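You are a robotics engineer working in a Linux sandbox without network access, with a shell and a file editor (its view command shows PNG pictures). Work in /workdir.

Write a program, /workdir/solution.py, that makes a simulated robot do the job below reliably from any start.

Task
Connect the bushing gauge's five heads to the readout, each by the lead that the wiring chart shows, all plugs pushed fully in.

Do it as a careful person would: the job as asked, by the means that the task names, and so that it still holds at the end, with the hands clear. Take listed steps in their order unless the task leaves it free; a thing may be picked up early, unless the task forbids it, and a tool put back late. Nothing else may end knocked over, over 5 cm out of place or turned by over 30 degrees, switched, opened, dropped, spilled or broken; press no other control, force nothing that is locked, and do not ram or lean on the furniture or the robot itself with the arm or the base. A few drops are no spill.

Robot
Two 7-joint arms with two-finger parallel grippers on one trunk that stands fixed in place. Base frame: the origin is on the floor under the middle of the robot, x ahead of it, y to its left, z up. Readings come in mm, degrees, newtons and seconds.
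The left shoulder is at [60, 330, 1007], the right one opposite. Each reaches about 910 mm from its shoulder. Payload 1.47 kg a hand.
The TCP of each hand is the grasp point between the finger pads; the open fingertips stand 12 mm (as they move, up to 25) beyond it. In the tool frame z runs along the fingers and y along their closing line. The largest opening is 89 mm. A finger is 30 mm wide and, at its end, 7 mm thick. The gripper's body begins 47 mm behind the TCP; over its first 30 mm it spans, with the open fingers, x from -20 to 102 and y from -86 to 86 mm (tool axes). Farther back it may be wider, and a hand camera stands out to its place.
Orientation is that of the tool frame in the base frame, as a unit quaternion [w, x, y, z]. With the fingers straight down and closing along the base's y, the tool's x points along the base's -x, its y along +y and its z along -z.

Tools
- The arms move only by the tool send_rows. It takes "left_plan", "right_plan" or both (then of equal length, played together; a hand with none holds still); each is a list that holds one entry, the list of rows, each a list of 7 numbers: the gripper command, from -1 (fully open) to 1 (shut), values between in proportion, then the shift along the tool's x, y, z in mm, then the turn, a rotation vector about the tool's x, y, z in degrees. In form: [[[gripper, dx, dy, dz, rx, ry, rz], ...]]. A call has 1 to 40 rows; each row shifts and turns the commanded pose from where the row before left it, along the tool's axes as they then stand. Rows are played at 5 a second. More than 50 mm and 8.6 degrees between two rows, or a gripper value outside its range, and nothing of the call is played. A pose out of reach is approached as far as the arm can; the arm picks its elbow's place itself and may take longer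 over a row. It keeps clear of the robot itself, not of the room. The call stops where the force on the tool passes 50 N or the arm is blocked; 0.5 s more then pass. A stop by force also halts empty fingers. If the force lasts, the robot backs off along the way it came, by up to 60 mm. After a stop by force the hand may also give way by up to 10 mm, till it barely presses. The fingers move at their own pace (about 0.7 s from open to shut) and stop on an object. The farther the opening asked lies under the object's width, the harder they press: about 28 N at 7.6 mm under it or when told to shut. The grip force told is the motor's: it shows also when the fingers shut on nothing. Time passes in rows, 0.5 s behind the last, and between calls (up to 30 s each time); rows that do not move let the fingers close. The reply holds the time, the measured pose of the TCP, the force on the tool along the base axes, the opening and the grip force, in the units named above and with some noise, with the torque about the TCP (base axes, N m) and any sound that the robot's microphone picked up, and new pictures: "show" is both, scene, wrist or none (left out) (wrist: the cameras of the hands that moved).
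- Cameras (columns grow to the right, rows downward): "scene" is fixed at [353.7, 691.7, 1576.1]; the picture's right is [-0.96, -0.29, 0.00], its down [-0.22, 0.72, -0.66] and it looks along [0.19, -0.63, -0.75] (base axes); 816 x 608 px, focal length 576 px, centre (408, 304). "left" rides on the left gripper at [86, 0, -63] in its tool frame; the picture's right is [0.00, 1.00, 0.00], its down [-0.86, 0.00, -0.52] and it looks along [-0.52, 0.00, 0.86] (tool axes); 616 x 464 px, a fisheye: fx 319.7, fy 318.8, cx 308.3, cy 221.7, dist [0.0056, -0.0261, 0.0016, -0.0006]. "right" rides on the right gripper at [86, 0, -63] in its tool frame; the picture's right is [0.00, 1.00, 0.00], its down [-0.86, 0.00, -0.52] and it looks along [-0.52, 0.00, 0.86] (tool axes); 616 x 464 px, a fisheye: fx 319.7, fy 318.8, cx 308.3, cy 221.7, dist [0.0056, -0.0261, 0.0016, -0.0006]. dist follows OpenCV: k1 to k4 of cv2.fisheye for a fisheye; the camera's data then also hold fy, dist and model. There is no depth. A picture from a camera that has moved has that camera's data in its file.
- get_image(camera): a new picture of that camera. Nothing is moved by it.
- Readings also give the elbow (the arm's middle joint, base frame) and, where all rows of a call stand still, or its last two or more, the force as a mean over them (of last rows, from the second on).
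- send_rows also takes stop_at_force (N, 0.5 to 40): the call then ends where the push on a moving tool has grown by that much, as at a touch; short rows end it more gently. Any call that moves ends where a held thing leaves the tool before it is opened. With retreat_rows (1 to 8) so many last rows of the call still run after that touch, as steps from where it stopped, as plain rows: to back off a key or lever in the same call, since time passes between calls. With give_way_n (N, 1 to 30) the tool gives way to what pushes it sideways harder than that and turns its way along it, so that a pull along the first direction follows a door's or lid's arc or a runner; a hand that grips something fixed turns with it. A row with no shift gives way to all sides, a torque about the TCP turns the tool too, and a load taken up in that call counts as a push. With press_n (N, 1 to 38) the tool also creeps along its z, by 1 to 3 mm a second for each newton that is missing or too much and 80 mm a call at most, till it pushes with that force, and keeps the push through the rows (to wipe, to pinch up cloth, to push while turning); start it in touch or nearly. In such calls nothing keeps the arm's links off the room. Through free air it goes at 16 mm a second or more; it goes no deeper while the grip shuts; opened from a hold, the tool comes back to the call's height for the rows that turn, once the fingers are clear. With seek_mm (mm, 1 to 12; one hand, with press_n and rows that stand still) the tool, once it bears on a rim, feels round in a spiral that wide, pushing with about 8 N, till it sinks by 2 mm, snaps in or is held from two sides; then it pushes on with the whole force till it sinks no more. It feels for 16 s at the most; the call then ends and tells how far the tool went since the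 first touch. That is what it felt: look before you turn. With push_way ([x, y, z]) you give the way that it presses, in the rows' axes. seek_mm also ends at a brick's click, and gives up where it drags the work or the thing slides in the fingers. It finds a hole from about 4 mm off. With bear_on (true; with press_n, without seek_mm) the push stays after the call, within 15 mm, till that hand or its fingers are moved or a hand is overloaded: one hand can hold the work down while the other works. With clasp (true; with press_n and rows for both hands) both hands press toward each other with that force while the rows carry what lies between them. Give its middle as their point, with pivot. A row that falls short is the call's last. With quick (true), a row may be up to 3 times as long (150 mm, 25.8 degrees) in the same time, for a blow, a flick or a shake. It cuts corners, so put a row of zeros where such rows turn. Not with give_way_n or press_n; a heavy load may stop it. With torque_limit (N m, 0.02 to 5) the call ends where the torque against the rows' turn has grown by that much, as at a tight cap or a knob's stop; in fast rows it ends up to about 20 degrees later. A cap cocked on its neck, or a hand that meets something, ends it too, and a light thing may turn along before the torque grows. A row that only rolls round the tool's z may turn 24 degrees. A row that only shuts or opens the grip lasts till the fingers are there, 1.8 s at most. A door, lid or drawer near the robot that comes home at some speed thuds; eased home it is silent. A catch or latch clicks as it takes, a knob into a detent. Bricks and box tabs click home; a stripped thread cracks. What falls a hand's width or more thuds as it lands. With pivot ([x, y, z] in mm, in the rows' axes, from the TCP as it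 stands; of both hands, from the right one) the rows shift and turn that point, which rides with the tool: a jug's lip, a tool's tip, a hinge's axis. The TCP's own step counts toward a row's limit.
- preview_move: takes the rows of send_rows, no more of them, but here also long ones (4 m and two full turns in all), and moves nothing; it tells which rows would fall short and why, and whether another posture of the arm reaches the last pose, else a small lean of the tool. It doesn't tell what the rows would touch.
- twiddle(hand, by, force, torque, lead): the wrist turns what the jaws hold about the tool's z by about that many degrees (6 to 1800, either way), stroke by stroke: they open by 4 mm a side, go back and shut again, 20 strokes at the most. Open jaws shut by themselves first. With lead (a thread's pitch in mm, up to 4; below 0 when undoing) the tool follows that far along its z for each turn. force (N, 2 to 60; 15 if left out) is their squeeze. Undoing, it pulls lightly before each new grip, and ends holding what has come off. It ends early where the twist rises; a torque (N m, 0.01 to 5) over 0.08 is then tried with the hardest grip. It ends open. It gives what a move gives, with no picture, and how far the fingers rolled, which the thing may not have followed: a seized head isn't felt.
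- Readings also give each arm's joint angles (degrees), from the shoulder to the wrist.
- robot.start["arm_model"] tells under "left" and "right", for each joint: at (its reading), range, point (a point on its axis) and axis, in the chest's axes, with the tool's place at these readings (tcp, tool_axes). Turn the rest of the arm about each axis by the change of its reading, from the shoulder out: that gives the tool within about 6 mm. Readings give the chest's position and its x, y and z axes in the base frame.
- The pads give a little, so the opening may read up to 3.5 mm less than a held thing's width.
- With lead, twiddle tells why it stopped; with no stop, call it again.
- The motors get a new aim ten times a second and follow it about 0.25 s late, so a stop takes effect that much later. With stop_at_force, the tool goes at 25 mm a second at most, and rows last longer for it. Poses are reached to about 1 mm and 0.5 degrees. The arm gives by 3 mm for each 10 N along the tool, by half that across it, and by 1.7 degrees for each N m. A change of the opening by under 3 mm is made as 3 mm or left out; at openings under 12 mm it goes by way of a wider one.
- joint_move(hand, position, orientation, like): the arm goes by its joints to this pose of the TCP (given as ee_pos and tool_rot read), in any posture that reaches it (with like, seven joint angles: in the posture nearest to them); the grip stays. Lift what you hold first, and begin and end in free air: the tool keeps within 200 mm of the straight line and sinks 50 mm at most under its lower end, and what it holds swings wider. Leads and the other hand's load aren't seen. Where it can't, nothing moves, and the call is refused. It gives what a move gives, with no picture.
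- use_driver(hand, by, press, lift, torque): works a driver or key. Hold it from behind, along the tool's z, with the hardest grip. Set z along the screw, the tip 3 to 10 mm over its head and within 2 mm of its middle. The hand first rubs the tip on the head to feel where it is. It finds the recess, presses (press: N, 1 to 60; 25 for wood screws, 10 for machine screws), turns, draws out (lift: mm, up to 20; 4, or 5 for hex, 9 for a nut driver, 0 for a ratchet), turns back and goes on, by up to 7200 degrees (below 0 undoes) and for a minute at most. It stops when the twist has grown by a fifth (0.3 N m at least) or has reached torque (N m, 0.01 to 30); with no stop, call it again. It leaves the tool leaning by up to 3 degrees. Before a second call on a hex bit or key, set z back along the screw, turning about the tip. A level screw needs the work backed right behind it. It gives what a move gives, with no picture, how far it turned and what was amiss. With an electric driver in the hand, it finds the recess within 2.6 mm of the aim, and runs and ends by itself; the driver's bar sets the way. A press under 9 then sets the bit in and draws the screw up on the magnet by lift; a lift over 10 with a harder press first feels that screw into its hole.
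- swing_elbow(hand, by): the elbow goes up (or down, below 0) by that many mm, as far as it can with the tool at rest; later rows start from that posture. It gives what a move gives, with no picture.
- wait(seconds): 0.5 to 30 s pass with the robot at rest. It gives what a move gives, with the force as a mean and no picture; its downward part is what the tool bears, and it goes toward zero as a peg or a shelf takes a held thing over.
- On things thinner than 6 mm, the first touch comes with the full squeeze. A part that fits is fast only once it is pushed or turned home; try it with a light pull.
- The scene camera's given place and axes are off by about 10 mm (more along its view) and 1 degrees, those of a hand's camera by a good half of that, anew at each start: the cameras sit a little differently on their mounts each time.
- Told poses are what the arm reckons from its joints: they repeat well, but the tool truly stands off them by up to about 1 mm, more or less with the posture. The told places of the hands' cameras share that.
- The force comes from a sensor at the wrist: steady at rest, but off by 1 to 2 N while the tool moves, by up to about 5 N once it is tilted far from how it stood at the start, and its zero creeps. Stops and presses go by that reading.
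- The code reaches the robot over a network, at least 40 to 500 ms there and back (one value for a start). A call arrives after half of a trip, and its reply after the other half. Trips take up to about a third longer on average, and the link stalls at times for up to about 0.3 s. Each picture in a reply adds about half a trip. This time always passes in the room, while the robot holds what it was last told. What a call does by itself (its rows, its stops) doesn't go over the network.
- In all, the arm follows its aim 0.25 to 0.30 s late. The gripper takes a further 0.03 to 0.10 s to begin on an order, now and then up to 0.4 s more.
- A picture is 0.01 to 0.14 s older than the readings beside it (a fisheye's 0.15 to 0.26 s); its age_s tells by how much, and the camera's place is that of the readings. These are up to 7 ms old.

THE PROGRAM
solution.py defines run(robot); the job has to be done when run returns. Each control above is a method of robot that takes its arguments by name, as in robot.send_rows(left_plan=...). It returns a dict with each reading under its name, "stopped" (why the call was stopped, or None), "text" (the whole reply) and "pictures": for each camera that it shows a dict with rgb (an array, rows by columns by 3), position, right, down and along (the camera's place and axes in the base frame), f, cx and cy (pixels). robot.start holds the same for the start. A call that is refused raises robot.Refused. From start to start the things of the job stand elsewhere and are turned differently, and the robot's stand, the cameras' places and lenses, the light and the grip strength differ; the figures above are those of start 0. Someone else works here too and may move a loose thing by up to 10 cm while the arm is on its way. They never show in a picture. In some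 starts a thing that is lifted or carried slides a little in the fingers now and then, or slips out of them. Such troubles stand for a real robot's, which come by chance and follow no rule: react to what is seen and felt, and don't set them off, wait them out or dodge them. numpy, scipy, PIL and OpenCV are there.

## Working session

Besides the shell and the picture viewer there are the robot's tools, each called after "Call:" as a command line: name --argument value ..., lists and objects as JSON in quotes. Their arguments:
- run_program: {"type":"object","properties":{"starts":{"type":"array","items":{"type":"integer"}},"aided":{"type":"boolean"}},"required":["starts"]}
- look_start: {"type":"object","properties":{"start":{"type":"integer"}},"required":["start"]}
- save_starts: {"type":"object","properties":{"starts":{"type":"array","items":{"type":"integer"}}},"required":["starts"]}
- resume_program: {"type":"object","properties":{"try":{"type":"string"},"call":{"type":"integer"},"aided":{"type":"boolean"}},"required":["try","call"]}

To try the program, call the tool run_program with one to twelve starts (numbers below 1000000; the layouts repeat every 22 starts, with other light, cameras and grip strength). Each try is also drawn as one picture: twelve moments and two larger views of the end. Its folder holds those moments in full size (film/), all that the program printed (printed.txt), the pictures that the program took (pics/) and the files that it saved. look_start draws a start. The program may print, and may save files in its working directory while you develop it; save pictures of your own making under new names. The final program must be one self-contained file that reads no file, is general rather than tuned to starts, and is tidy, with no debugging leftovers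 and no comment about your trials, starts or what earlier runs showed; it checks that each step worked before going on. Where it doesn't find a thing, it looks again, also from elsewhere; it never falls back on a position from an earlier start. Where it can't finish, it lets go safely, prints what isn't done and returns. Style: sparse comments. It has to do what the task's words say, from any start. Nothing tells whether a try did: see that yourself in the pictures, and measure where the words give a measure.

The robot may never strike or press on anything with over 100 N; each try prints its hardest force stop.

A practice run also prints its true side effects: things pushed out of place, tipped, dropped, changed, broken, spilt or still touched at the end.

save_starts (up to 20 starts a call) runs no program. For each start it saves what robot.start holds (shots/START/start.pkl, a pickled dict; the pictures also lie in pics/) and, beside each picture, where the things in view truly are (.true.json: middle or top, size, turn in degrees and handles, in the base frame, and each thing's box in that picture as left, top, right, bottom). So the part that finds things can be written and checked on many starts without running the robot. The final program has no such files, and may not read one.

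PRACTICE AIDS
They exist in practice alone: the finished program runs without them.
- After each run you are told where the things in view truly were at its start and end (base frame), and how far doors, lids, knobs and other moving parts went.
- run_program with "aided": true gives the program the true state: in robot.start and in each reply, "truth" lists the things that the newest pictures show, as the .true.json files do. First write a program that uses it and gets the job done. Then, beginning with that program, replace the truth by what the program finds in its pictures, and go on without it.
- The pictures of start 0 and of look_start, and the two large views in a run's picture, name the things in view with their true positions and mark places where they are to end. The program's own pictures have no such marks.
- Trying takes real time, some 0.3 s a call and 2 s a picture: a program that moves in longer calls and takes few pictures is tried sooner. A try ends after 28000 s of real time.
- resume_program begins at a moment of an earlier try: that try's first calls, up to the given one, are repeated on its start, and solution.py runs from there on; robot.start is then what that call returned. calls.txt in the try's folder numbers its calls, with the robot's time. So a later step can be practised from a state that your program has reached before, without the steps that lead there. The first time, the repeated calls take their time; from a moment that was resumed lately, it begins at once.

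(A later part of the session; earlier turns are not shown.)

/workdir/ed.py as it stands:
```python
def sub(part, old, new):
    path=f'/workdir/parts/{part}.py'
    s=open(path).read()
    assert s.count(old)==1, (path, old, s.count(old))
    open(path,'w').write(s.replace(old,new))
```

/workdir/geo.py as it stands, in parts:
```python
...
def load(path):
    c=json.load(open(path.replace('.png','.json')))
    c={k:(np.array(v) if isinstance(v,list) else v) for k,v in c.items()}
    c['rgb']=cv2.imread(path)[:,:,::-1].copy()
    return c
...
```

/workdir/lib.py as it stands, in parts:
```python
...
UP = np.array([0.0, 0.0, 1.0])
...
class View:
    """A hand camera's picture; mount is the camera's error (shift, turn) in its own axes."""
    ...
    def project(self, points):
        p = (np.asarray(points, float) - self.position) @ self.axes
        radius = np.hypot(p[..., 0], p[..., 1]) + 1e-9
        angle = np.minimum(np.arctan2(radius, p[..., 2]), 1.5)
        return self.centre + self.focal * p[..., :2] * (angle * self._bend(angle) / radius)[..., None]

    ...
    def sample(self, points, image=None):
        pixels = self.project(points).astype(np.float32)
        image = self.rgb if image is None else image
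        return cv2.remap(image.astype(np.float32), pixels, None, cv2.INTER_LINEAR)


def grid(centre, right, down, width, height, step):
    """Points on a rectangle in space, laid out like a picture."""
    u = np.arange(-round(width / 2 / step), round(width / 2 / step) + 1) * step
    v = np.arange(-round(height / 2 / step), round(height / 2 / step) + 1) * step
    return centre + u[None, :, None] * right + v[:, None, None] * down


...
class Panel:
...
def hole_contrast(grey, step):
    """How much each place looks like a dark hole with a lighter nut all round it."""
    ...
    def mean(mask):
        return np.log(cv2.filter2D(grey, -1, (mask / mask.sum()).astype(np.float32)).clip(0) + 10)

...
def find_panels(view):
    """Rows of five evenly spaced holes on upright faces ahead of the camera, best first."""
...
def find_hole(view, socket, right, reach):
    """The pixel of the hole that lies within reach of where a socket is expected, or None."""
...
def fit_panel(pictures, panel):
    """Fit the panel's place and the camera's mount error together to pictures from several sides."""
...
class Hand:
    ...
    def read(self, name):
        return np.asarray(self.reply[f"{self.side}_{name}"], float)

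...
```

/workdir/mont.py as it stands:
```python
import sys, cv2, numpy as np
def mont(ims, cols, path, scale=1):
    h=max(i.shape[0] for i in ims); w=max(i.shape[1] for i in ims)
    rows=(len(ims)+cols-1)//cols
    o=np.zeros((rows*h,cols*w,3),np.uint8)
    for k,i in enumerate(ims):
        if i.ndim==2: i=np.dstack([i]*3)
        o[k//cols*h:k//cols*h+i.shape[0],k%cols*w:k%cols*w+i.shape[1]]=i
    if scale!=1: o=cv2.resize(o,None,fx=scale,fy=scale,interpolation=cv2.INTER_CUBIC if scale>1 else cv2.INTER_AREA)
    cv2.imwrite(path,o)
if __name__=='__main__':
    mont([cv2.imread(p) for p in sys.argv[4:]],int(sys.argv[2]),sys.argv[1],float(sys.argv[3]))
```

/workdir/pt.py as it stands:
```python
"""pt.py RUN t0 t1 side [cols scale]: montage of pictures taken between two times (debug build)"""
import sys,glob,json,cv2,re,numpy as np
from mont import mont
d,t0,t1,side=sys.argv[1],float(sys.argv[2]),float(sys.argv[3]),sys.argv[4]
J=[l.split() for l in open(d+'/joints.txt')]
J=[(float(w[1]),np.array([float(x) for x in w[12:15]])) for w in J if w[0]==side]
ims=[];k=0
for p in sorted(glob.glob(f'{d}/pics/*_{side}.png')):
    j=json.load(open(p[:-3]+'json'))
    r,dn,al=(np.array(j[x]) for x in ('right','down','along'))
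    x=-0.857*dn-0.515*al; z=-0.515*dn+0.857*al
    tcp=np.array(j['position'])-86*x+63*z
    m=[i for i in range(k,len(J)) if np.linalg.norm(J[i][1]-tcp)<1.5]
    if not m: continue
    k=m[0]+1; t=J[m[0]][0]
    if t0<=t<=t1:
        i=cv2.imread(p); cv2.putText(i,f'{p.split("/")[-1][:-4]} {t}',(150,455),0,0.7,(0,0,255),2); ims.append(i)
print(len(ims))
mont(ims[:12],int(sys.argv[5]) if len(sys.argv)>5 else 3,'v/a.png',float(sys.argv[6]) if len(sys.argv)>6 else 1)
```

```bash
cd /workdir && cat geo.py | head -20; cat > t13.py <<'E'
from geo import load
import lib,glob
from lib import *
lib.dbg=print
d='runs/027_start49/pics/'
fs=sorted(glob.glob(d+'*_left.png'))[1:13]; print(fs)
far=load(fs[0]); pics=[load(f) for f in fs[1:6]]
panel=find_panels(View(far))[0]
for p in pics:
    v=View(p); print([None if (h:=find_hole(v,s,panel.right,13)) is None else (h-v.project(s)).round(1).tolist() for s in panel.sockets])
find_panels(View(pics[0]))
try: fit_panel(pics,panel)
except Failure as f: print(f)
from mont import mont
E
python t13.py; python mont.py v/a.png 3 0.8 runs/027_start49/pics/00[345689]_left.png runs/027_start49/pics/010_left.png
```

```text
import json, cv2, numpy as np
def load(path):
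    c=json.load(open(path.replace('.png','.json')))
    c={k:(np.array(v) if isinstance(v,list) else v) for k,v in c.items()}
    c['rgb']=cv2.imread(path)[:,:,::-1].copy()
    return c
def project(c,P):
    d=np.asarray(P,float)-c['position']
    x,y,z=d@c['right'],d@c['down'],d@c['along']
    if 'dist' not in c: return np.stack([c['cx']+c['f']*x/z,c['cy']+c['f']*y/z],-1)
    r=np.hypot(x,y)+1e-9; t=np.arctan2(r,z); k=c['dist']
    s=t*(1+k[0]*t**2+k[1]*t**4+k[2]*t**6+k[3]*t**8)/r
    return np.stack([c['cx']+c['f']*x*s,c['cy']+c['fy']*y*s],-1)
def ray(c,uv):
    uv=np.asarray(uv,float)
    x=(uv[...,0]-c['cx'])/c['f'];y=(uv[...,1]-c['cy'])/c.get('fy',c['f'])
    if 'dist' in c:
        r=np.hypot(x,y)+1e-9;t=r.copy();k=c['dist']
        for _ in range(12): t=r/(1+k[0]*t**2+k[1]*t**4+k[2]*t**6+k[3]*t**8)
        x,y,z=x/r*np.sin(t),y/r*np.sin(t),np.cos(t)
['runs/027_start49/pics/004_left.png', 'runs/027_start49/pics/005_left.png', 'runs/027_start49/pics/006_left.png', 'runs/027_start49/pics/008_left.png', 'runs/027_start49/pics/009_left.png', 'runs/027_start49/pics/010_left.png', 'runs/027_start49/pics/014_left.png', 'runs/027_start49/pics/016_left.png', 'runs/027_start49/pics/017_left.png', 'runs/027_start49/pics/018_left.png', 'runs/027_start49/pics/020_left.png', 'runs/027_start49/pics/021_left.png']
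   row 1.2 [672.4 159.5 783.3] 1.4
[None, None, None, [2.0, -4.4], [1.5, -4.1]]
[[1.2, 5.3], [2.2, 5.4], [2.5, 5.3], [2.0, 5.1], [0.9, 4.7]]
[[1.5, 12.8], None, None, [1.2, 12.4], None]
[None, None, [-14.7, 2.3], None, [-16.7, 2.6]]
[None, None, None, None, None]
   row 1.2 [674.4 158.7 779.7] 2.0
the sockets were not seen
```

View /workdir/v/a.png

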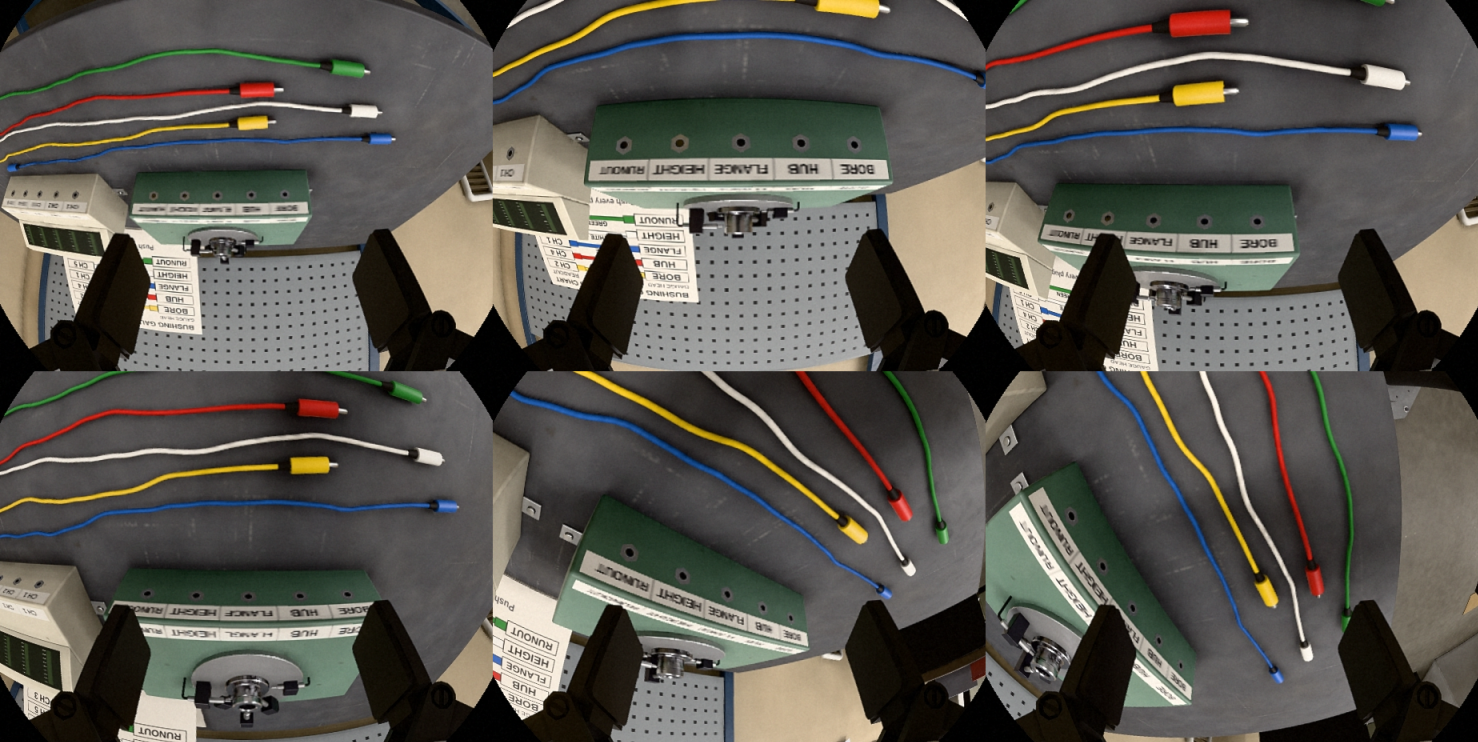

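```bash
cd /workdir && cat >> t13.py <<'E'
for p in pics:
  v=View(p)
  for s in panel.sockets:
    pts=grid(s,panel.right,-UP,40,40,.25); g=v.sample(pts).mean(2); sc=hole_contrast(g,.25); sc[np.linalg.norm(pts-s,axis=2)>13]=0
    print(round(float(g.min()),2),int((g<=0).sum()),round(float(sc.max()),2),end=' | ')
  print()
print(pics[0]['rgb'][:8,:8].max(), (pics[0]['rgb'][:20,:20].max(2)>0).mean())
E
python t13.py | tail -6
```

```text
0.0 11 2.17 | 0.0 2 1.98 | 0.0 4 2.02 | 14.95 0 1.15 | 0.76 0 1.82 | 
0.22 0 1.97 | 0.01 0 1.94 | 0.42 0 1.83 | 1.77 0 1.19 | 5.82 0 1.15 | 
0.07 0 0.9 | 0.0 12 1.23 | 0.0 12 1.51 | 0.01 0 1.54 | 0.0 18 1.61 | 
4.06 0 0.0 | 0.6 0 0.0 | 0.51 0 1.05 | 0.0 1 1.94 | 0.02 0 1.85 | 
36.14 0 0.03 | 30.09 0 0.04 | 6.21 0 0.02 | 0.19 0 0.03 | 0.0 5 0.12 | 
4 0.525
```

```bash
cd /workdir && python - <<'E'
from ed import sub
sub('p1', "    if grey.min() <= 0:\n", "    if (grey == 0).mean() > 0.1:\n")
E
./mk; python t13.py | head -9; nproc; cat > t14.py <<'E'
from geo import load
import lib,glob,re,sys
from lib import *
from multiprocessing import Pool
lib.dbg=lambda *a:0
def job(a):
    d,side,seed=a
    log=open(d+'/log.txt').read()
    if 'FAILED <function' in log: return None
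    fits=[np.array(m.split(),float) for m in re.findall(r'fit \[(.*?)\]',log)]
    f=fits[side=='right']
    fs=sorted(glob.glob(d+f'/pics/*_{side}.png'))[1:7]
    rng=np.random.default_rng(seed)
    total=np.array([rng.uniform(-11,11),rng.uniform(-11,11),rng.choice([-22,22])]) if seed else f[:3]
    pics=[load(x) for x in fs]
    for p in pics: p['position']=p['position']+np.array([p['right'],p['down'],p['along']]).T@(f[:3]-total)
    try:
        ps=[p for p in find_panels(View(pics[0])) if abs(p.centre[1]-f[7])<100]
        if not ps: return d,side,total.round(),'no panel'
        panel,m=fit_panel(pics[1:],ps[0])
        return d,side,total.round(),(panel.centre-f[6:9]).round(1),(m[:3]-total).round(1)
    except Failure as e: return d,side,total.round(),str(e)
jobs=[(d,s,k*1000+i*k) for i,d in enumerate(sorted(glob.glob('runs/02[47]_*'))) for s in ('left','right') for k in (0,1)]
with Pool() as P:
    for r in P.map(job,jobs):
        if r: print(*r)
E
time python t14.py
```

```text
['runs/027_start49/pics/004_left.png', 'runs/027_start49/pics/005_left.png', 'runs/027_start49/pics/006_left.png', 'runs/027_start49/pics/008_left.png', 'runs/027_start49/pics/009_left.png', 'runs/027_start49/pics/010_left.png', 'runs/027_start49/pics/014_left.png', 'runs/027_start49/pics/016_left.png', 'runs/027_start49/pics/017_left.png', 'runs/027_start49/pics/018_left.png', 'runs/027_start49/pics/020_left.png', 'runs/027_start49/pics/021_left.png']
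   row 1.2 [672.4 159.5 783.3] 1.4
[[-2.9, -4.5], [-0.5, -4.5], [1.4, -4.5], [2.0, -4.4], [1.5, -4.1]]
[[1.2, 5.3], [2.2, 5.4], [2.5, 5.3], [2.0, 5.1], [0.9, 4.7]]
[[1.5, 12.8], [1.9, 13.1], [1.9, 13.0], [1.2, 12.4], [0.0, 11.7]]
[None, None, [-14.7, 2.3], [-15.7, 2.4], [-16.7, 2.6]]
[None, None, None, None, None]
   row 1.2 [674.4 158.7 779.7] 2.0
   fit [ -1.09   2.42  14.1   -0.34   0.29   0.56 689.03 160.73 779.73   0.17] [5, 5, 5, 5, 5] 0.11 0.35
2
runs/024_start26 left [ 8. -2.  6.] [-0.  0. -0.] [-0. -0.  0.]
runs/024_start26 left [ 0.  2. 22.] [-0.  0. -0.] [ 0.1 -0.1  0. ]
runs/024_start26 right [-2. -5. -4.] [-0.  0.  0.] [ 0.  0. -0.]
runs/024_start26 right [ 0.  2. 22.] [-0. -0. -0.] [-0.  -0.1 -0. ]
runs/024_start32 left [  0.  -4. -14.] [-0. -0.  0.] [ 0.  0. -0.]
runs/024_start32 left [  2. -11.  22.] [-0.  0.  0.] [-0.   0.1 -0.1]
runs/024_start32 right [ 1. -5.  3.] [-0.  -0.   0.1] [-0.1  0.1 -0.1]
runs/024_start32 right [  2. -11.  22.] no panel
runs/024_start33 left [-1.  2.  2.] [ 0.  0. -0.] [0. 0. 0.]
runs/024_start33 left [-3. -3. 22.] [-0.  0.  0.] [ 0.   0.1 -0. ]
runs/024_start33 right [2. 5. 9.] [-0. -0. -0.] [-0. -0. -0.]
runs/024_start33 right [-3. -3. 22.] [-0. -0.  0.] [ 0.1  0.1 -0. ]
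runs/024_start37 left [0. 5. 7.] [-0.1 -0.1 -0. ] [-0.8  0.1  0.1]
runs/024_start37 left [ -7.  -5. -22.] [-0.1 -0.1  0. ] [-0.7  0.2  0. ]
runs/024_start37 right [ 6. -3.  5.] [ 0.  0. -0.] [0.  0.1 0. ]
runs/024_start37 right [ -7.  -5. -22.] [ 0.   0.1 -0.1] [0.2 0.  0.1]
runs/024_start41 left [-2. -4.  6.] [ 0.  0. -0.] [-0. -0. -0.]
runs/024_start41 left [-11.  -8. -22.] [ 0.  0. -0.] [ 0.1 -0.   0. ]
runs/024_start41 right [-2. -4. -4.] [-0.  -0.1 -0.1] [-0.1 -0.1  0.1]
runs/024_start41 right [-11.  -8. -22.] [-0.  -0.1 -0.1] [-0.  -0.1  0.1]
runs/024_start42 left [3. 1. 4.] [-0.   0.   0.1] [ 0.1  0.2 -0. ]
runs/024_start42 left [-9.  9. 22.] [-0.   0.1  0.1] [0.2 0.1 0. ]
runs/024_start42 right [-5. -3. -4.] [-0.  0. -0.] [ 0. -0.  0.]
runs/024_start42 right [-9.  9. 22.] [-0.  0. -0.] [ 0.  -0.1  0. ]
runs/024_start61 left [ -7.   1. -10.] [-0. -0. -0.] [-0.  0.  0.]
runs/024_start61 left [-4.  2. 22.] [-0.  0.  0.] [-0.  0. -0.]
runs/024_start61 right [ 4. -3. -4.] [-0.   0.1 -0. ] [ 0.2 -0.1  0.1]
runs/024_start61 right [-4.  2. 22.] [-0.   0.1 -0.1] [ 0.3 -0.1  0.1]
runs/027_start44 left [0. 2. 1.] [-0. -0. -0.] [-0. -0. -0.]
runs/027_start44 left [-9.  7. 22.] [-0.  0. -0.] [ 0.1 -0.   0. ]
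runs/027_start44 right [-2.  0. -2.] [-0. -0. -0.] [-0. -0.  0.]
runs/027_start44 right [-9.  7. 22.] [-0.  0. -0.] [ 0.1 -0.1  0. ]
runs/027_start45 left [4. 2. 1.] [-0.  0.  0.] [-0.1  0.  -0.1]
runs/027_start45 left [-7.  7. 22.] [-0.  0.  0.] [ 0.1  0.  -0.1]
runs/027_start45 right [ 2. -0.  1.] [ 0.  0. -0.] [ 0. -0.  0.]
runs/027_start45 right [-7.  7. 22.] [ 0.   0.  -0.1] [ 0.1 -0.1  0. ]
runs/027_start47 left [1. 4. 0.] [-0.  -0.1 -0.1] [-0.   0.1  0. ]
runs/027_start47 left [-10.  -4. -22.] [-0.  -0.  -0.1] [ 0.1  0.2 -0. ]
runs/027_start47 right [ -4. -11.  -6.] [-0.  -0.  -0.1] [ 0.  -0.2  0. ]
runs/027_start47 right [-10.  -4. -22.] [-0.  -0.  -0.1] [ 0.1 -0.2  0. ]
runs/027_start48 left [  8.  -1. -10.] [0. 0. 0.] [ 0.  0. -0.]
runs/027_start48 left [ -9.   1. -22.] [0. 0. 0.] [ 0.2  0.  -0. ]
runs/027_start48 right [ 3. -0.  5.] [ 0. -0.  0.] [ 0.   0.  -0.1]
runs/027_start48 right [ -9.   1. -22.] [ 0.  0. -0.] [ 0.1 -0.1 -0. ]
runs/027_start50 left [ 0.  6. -7.] [-0. -0.  0.] [-0.2  0.   0. ]
runs/027_start50 left [ -4.   6. -22.] [-0. -0.  0.] [-0.2  0.   0. ]
runs/027_start50 right [ 3. -1. -2.] [-0. -0. -0.] [ 0. -0.  0.]
runs/027_start50 right [ -4.   6. -22.] [-0.   0.  -0.1] [ 0.2 -0.2  0.1]
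runs/027_start51 left [ 1. -4.  4.] [ 0. -0.  0.] [ 0. -0. -0.]
runs/027_start51 left [ 6. -9. 22.] [ 0. -0.  0.] [-0.1  0.  -0. ]
runs/027_start51 right [  2.   0. -10.] [-0.1  0.1  0. ] [ 0.1  0.1 -0. ]
runs/027_start51 right [ 6. -9. 22.] [-0.1  0.   0.1] [ 0.   0.3 -0.1]
runs/027_start52 left [0. 2. 6.] [ 0.  -0.1 -0.1] [-0.2 -0.1  0. ]
runs/027_start52 left [-1.  2. 22.] [ 0.  -0.1 -0.1] [-0.2 -0.1  0. ]
runs/027_start52 right [-1.  1. -4.] [-0.1  0.2  0. ] [0.7 0.1 0.1]
runs/027_start52 right [-1.  2. 22.] [-0.1  0.1  0. ] [0.7 0.1 0.1]
real	1m3.746s
user	2m1.041s
sys	0m0.843s
```

```bash
cd /workdir && python pt.py runs/027_start49 111 215 right 4 0.7; awk '/== readout blue 111/,/== readout yellow/' runs/027_start49/log.txt | grep -v -E "^      [a-z]+ \[" | cut -c1-130 | head -70
```

```text
9
== readout blue 111.5 try 1 missing set()
      mv r 115.4 [ 647.4 -277.4  888.5] [-0.3  0.1 -0.3] [-0.5 -0.7 -0.2] 21.4 -71.5  
   grasp [ 651.  -226.4  746.5] 275 cost 1.5 off -8.0 lean 15.0 18.0 0.0
      mv r 118.1 [ 634.3 -219.7  806.9] [ 0.1 -0.5  0.1] [ 0.  -0.5 -0.2] 17.6 -52.9  
    close (array([0.1, 0.5]), np.float64(-0.1), 0.04)
      mv r 119.3 [ 639.4 -219.3  789.5] [-0.   0.4  0.3] [-0.5 -0.8 -0.3] 17.6 -50.1  
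      mv r 120.9 [ 643.6 -219.   774.1] [ 0.3 -0.4 -0.3] [-0.1 -0.2  0.1] 17.6 -49.7  
      mv r 123.8 [ 646.2 -218.8  764.4] [-0.4 -0.   3.4] [-0.5 -0.5  0.2] 17.6 -49.7 stopped in row 12 (right hand): the force on 
      mv r 124.7 [ 646.2 -218.8  766.4] [-0.4 -0.   1.4] [-0.8 -0.5  1.9] 17.6 -49.7  
      grip 125.9 0 12.9 27.7 [-1.9 -0.7  3. ]
    grip short -0.6 12.9 [-1.9 -0.7  3. ]
   regrip at [ 604.  -260.1  746.5] 274
      mv r 128.7 [ 603.4 -251.8  775.5] [ 0.5 -0.2 -0.2] [-0.3 -0.3 -0.7] 12.9 -62.5  
      mv r 131.7 [ 603.9 -252.   761.3] [ 0.1 -0.7  6.4] [-0.1 -0.2 -0.2] 12.9 -62.1 stopped in row 12 (right hand): the force on 
      mv r 132.6 [ 604.  -252.7  768.3] [ 0.1  0.  -0.6] [-0.3 -0.4 -0.2] 12.9 -62.1  
      grip 133.8 22.0 21.4 0.1 [-0.1 -0.6  0.3]
      mv r 135.2 [ 604.2 -252.5  768.8] [ 0.  -0.1  0. ] [ 0.  -0.7  0.4] 21.4 -62.2  
    close (array([ 0.8, -0.4]), np.float64(-1.5), 0.05)
      mv r 136.4 [ 603.5 -252.9  771. ] [ 0.1  0.3 -1.1] [-0.1 -0.7 -0.5] 21.4 -62.7  
      mv r 138.0 [ 603.5 -252.9  761. ] [0.1 0.3 8.5] [ 0.  -0.6  0.3] 21.4 -62.8 stopped in row 5 (right hand): the force on the 
      mv r 138.8 [ 603.6 -252.6  770. ] [-0.2  0.  -0.4] [-0.1 -0.5  0. ] 21.4 -62.8  
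      grip 140.2 0 12.9 27.8 [-0.3 -0.7 -1. ]
    grip short 4.5 12.9 [-0.3 -0.7 -1. ]
   FAILED the grip on the blue plug is not firm
      grip 141.5 18.0 17.9 0.1 [-0.1 -0.8 -0.8]
      mv r 143.1 [ 602.8 -252.5  819.5] [ 0.3  0.2 -0.1] [-0.3 -0.8 -0.8] 17.9 -65.4  
      mv r 144.9 [ 580.  -252.3  960. ] [1.  0.1 0.5] [-0.1 -0.4 -0.3] 17.6 -74.6  
      jm 147.0 [ 554.5 -246.2  977.5] None [ -61.5   25.    82.   107.1  -26.2   71.1 -141.7] [ 167.9 -420.  1269.1]
      mv l 148.4 [553.6 246.3 977.9] [-0.1  0.1  0. ] [ 0.4  0.  -0.2] 21.4 -143.5  
      mv r 150.5 [ 554.5 -246.2  977.5] [0. 0. 0.] [-0.1 -0.5 -0.6] 17.9 -141.6  
   order harm 1.45 [('g', 'yellow', [583.0, 206.0], 96), ('g', 'red', [537.0, 209.0], 92), ('g', 'blue', [610.0, 330.0], 94), ('g'
== readout blue 150.5 try 2 missing set()
      mv r 154.5 [ 609.  -312.4  888.5] [0.4 0.1 0. ] [ 0.1 -0.5 -0.4] 17.9 -74.5  
   grasp [ 603.7 -261.   746.5] 274 cost 0.0 off -8.0 lean 0.0 22.0 0.0
      mv r 157.2 [ 603.2 -253.   805. ] [-0.6  0.1 -0.1] [ 0.  -0.8 -0.1] 21.4 -62.9  
    close (array([0.1, 0.4]), np.float64(-0.0), 0.03)
      mv r 158.4 [ 603.6 -253.   787. ] [0.1 0.3 0.2] [ 0.  -0.6 -0.4] 21.4 -62.0  
      mv r 160.0 [ 603.6 -253.   771. ] [ 0.2  0.2 -0.3] [ 0.2 -0.6 -0.3] 21.4 -61.1  
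      mv r 162.1 [ 603.6 -253.   761. ] [1.1 0.2 7.8] [ 0.2 -1.1  0.7] 21.4 -61.1 stopped in row 8 (right hand): the force on the 
      mv r 163.0 [ 604.7 -252.8  769.3] [-0.8 -1.  -0.8] [ 0.1 -1.   0. ] 21.4 -61.3  
      grip 164.4 0 12.9 28.0 [-0.1 -0.9 -0.3]
    grip short 3.8 12.9 [-0.1 -0.9 -0.3]
   regrip at [ 604.4 -266.   746.5] 274
      mv r 166.2 [ 603.9 -258.7  776.4] [-0.   0.6  0.3] [ 0.  -0.9 -0.7] 12.9 -62.2  
      mv r 169.3 [ 603.9 -258.1  762.7] [-0.3  0.2  5.9] [-0.5 -0.3  0.5] 12.9 -61.7 stopped in row 12 (right hand): the force on 
      mv r 170.1 [ 603.6 -257.9  769.2] [ 0.  -0.1 -0.6] [-0.1 -0.5  0.5] 12.9 -61.7  
      grip 171.3 22.0 21.4 0.1 [-0.1 -0.5 -0.3]
      mv r 172.7 [ 603.5 -258.2  769. ] [0.  0.1 0. ] [ 0.1 -0.3 -0.5] 21.4 -61.4  
    close (array([-0.5,  0.5]), np.float64(-1.7), 0.03)
      mv r 174.0 [ 603.9 -257.5  771. ] [ 0.4 -0.   0.1] [ 0.  -0.8 -0.4] 21.8 -62.4  
      mv r 176.2 [ 603.9 -257.5  761. ] [0.5 0.2 7.4] [ 0.5 -1.2  1.1] 21.4 -62.3 stopped in row 8 (right hand): the force on the 
      mv r 177.0 [ 604.4 -257.3  768.9] [-0.3  0.  -0.4] [ 0.2 -1.2  0.1] 21.4 -62.3  
      grip 178.2 0 12.9 27.8 [-0.1 -1.  -0.4]
    grip short 3.4 12.9 [-0.1 -1.  -0.4]
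   FAILED the grip on the blue plug is not firm
      grip 179.4 18.0 17.9 0.0 [-0.1 -0.7 -0.6]
      mv r 181.0 [ 604.1 -257.   818.5] [ 0.  -0.8  0.6] [-0.3 -0.4 -0.6] 17.9 -64.9  
      mv r 182.9 [ 580.  -257.8  960. ] [ 0.5 -0.2 -1.1] [-0.1 -0.9 -0.8] 17.9 -73.3  
      jm 185.0 [ 555.4 -245.7  977.9] None [ -61.    25.4   81.8  106.8  -26.4   71.5 -141.2] [ 169.1 -421.  1268.9]
      mv l 186.4 [553.5 246.4 977.9] [0.1 0.  0. ] [0. 0. 0.] 21.4 -143.5  
      mv r 188.5 [ 555.4 -245.7  977.9] [-0.7 -0.3 -0.6] [-0.1 -0.7 -0.3] 17.9 -141.3  
   order harm 1.45 [('g', 'yellow', [583.0, 206.0], 96), ('g', 'red', [537.0, 209.0], 92), ('g', 'blue', [610.0, 325.0], 93), ('g'
== readout blue 188.5 try 3 missing set()
      mv r 191.1 [ 632.4 -265.5  903.5] [-0.  -0.3  0.2] [ 0.  -0.8 -0.6] 17.9 -149.2  
   tug blue [ 606. -266.  746.] [ 605. -226.  746.] -84 [-42.  -0.  -0.] [-5. 45.  0.]
      mv r 195.2 [ 605.5 -226.4  787. ] [-0.6 -0.2 -0.3] [-0.2 -0.9 -0.2] 17.6 -62.4  
      mv r 196.8 [ 605.5 -226.4  771. ] [0. 0. 1.] [ 0.1 -1.  -0.2] 17.9 -60.9  
      mv r 198.9 [ 605.5 -226.4  761. ] [0.7 0.2 7.9] [-0.4 -1.1  1.2] 17.6 -60.8 stopped in row 8 (right hand): the force on the 
      mv r 199.7 [ 606.2 -226.2  769.4] [-0.6 -0.5 -0.5] [ 0.2 -0.8 -0.2] 17.9 -60.8  
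      grip 200.9 0 6.2 27.1 [ 0.2 -0.8 -0.3]
```

View /workdir/v/a.png

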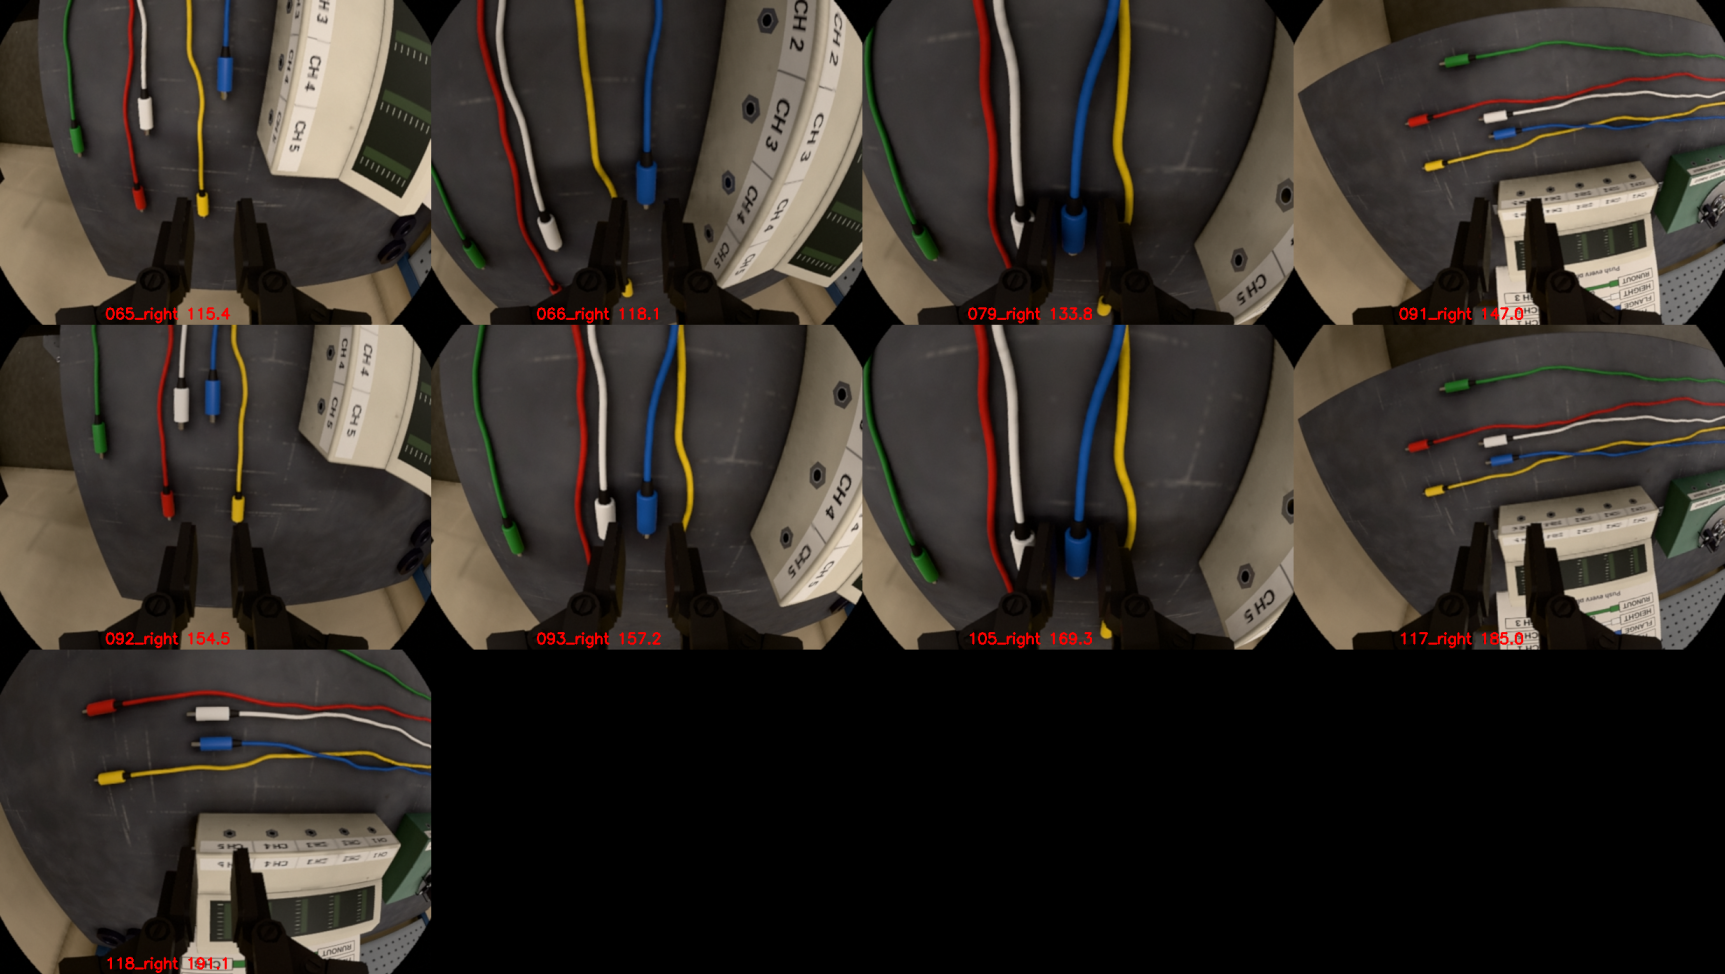

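```bash
cd /workdir && python - <<'E'
from ed import sub
sub('p2b', "0.15 * (25 - free).clip(0) + 0.6 * (20 - free).clip(0)", "0.3 * (28 - free).clip(0) + 0.5 * (20 - free).clip(0)")
E
./mk
```

```text
(no output)
```

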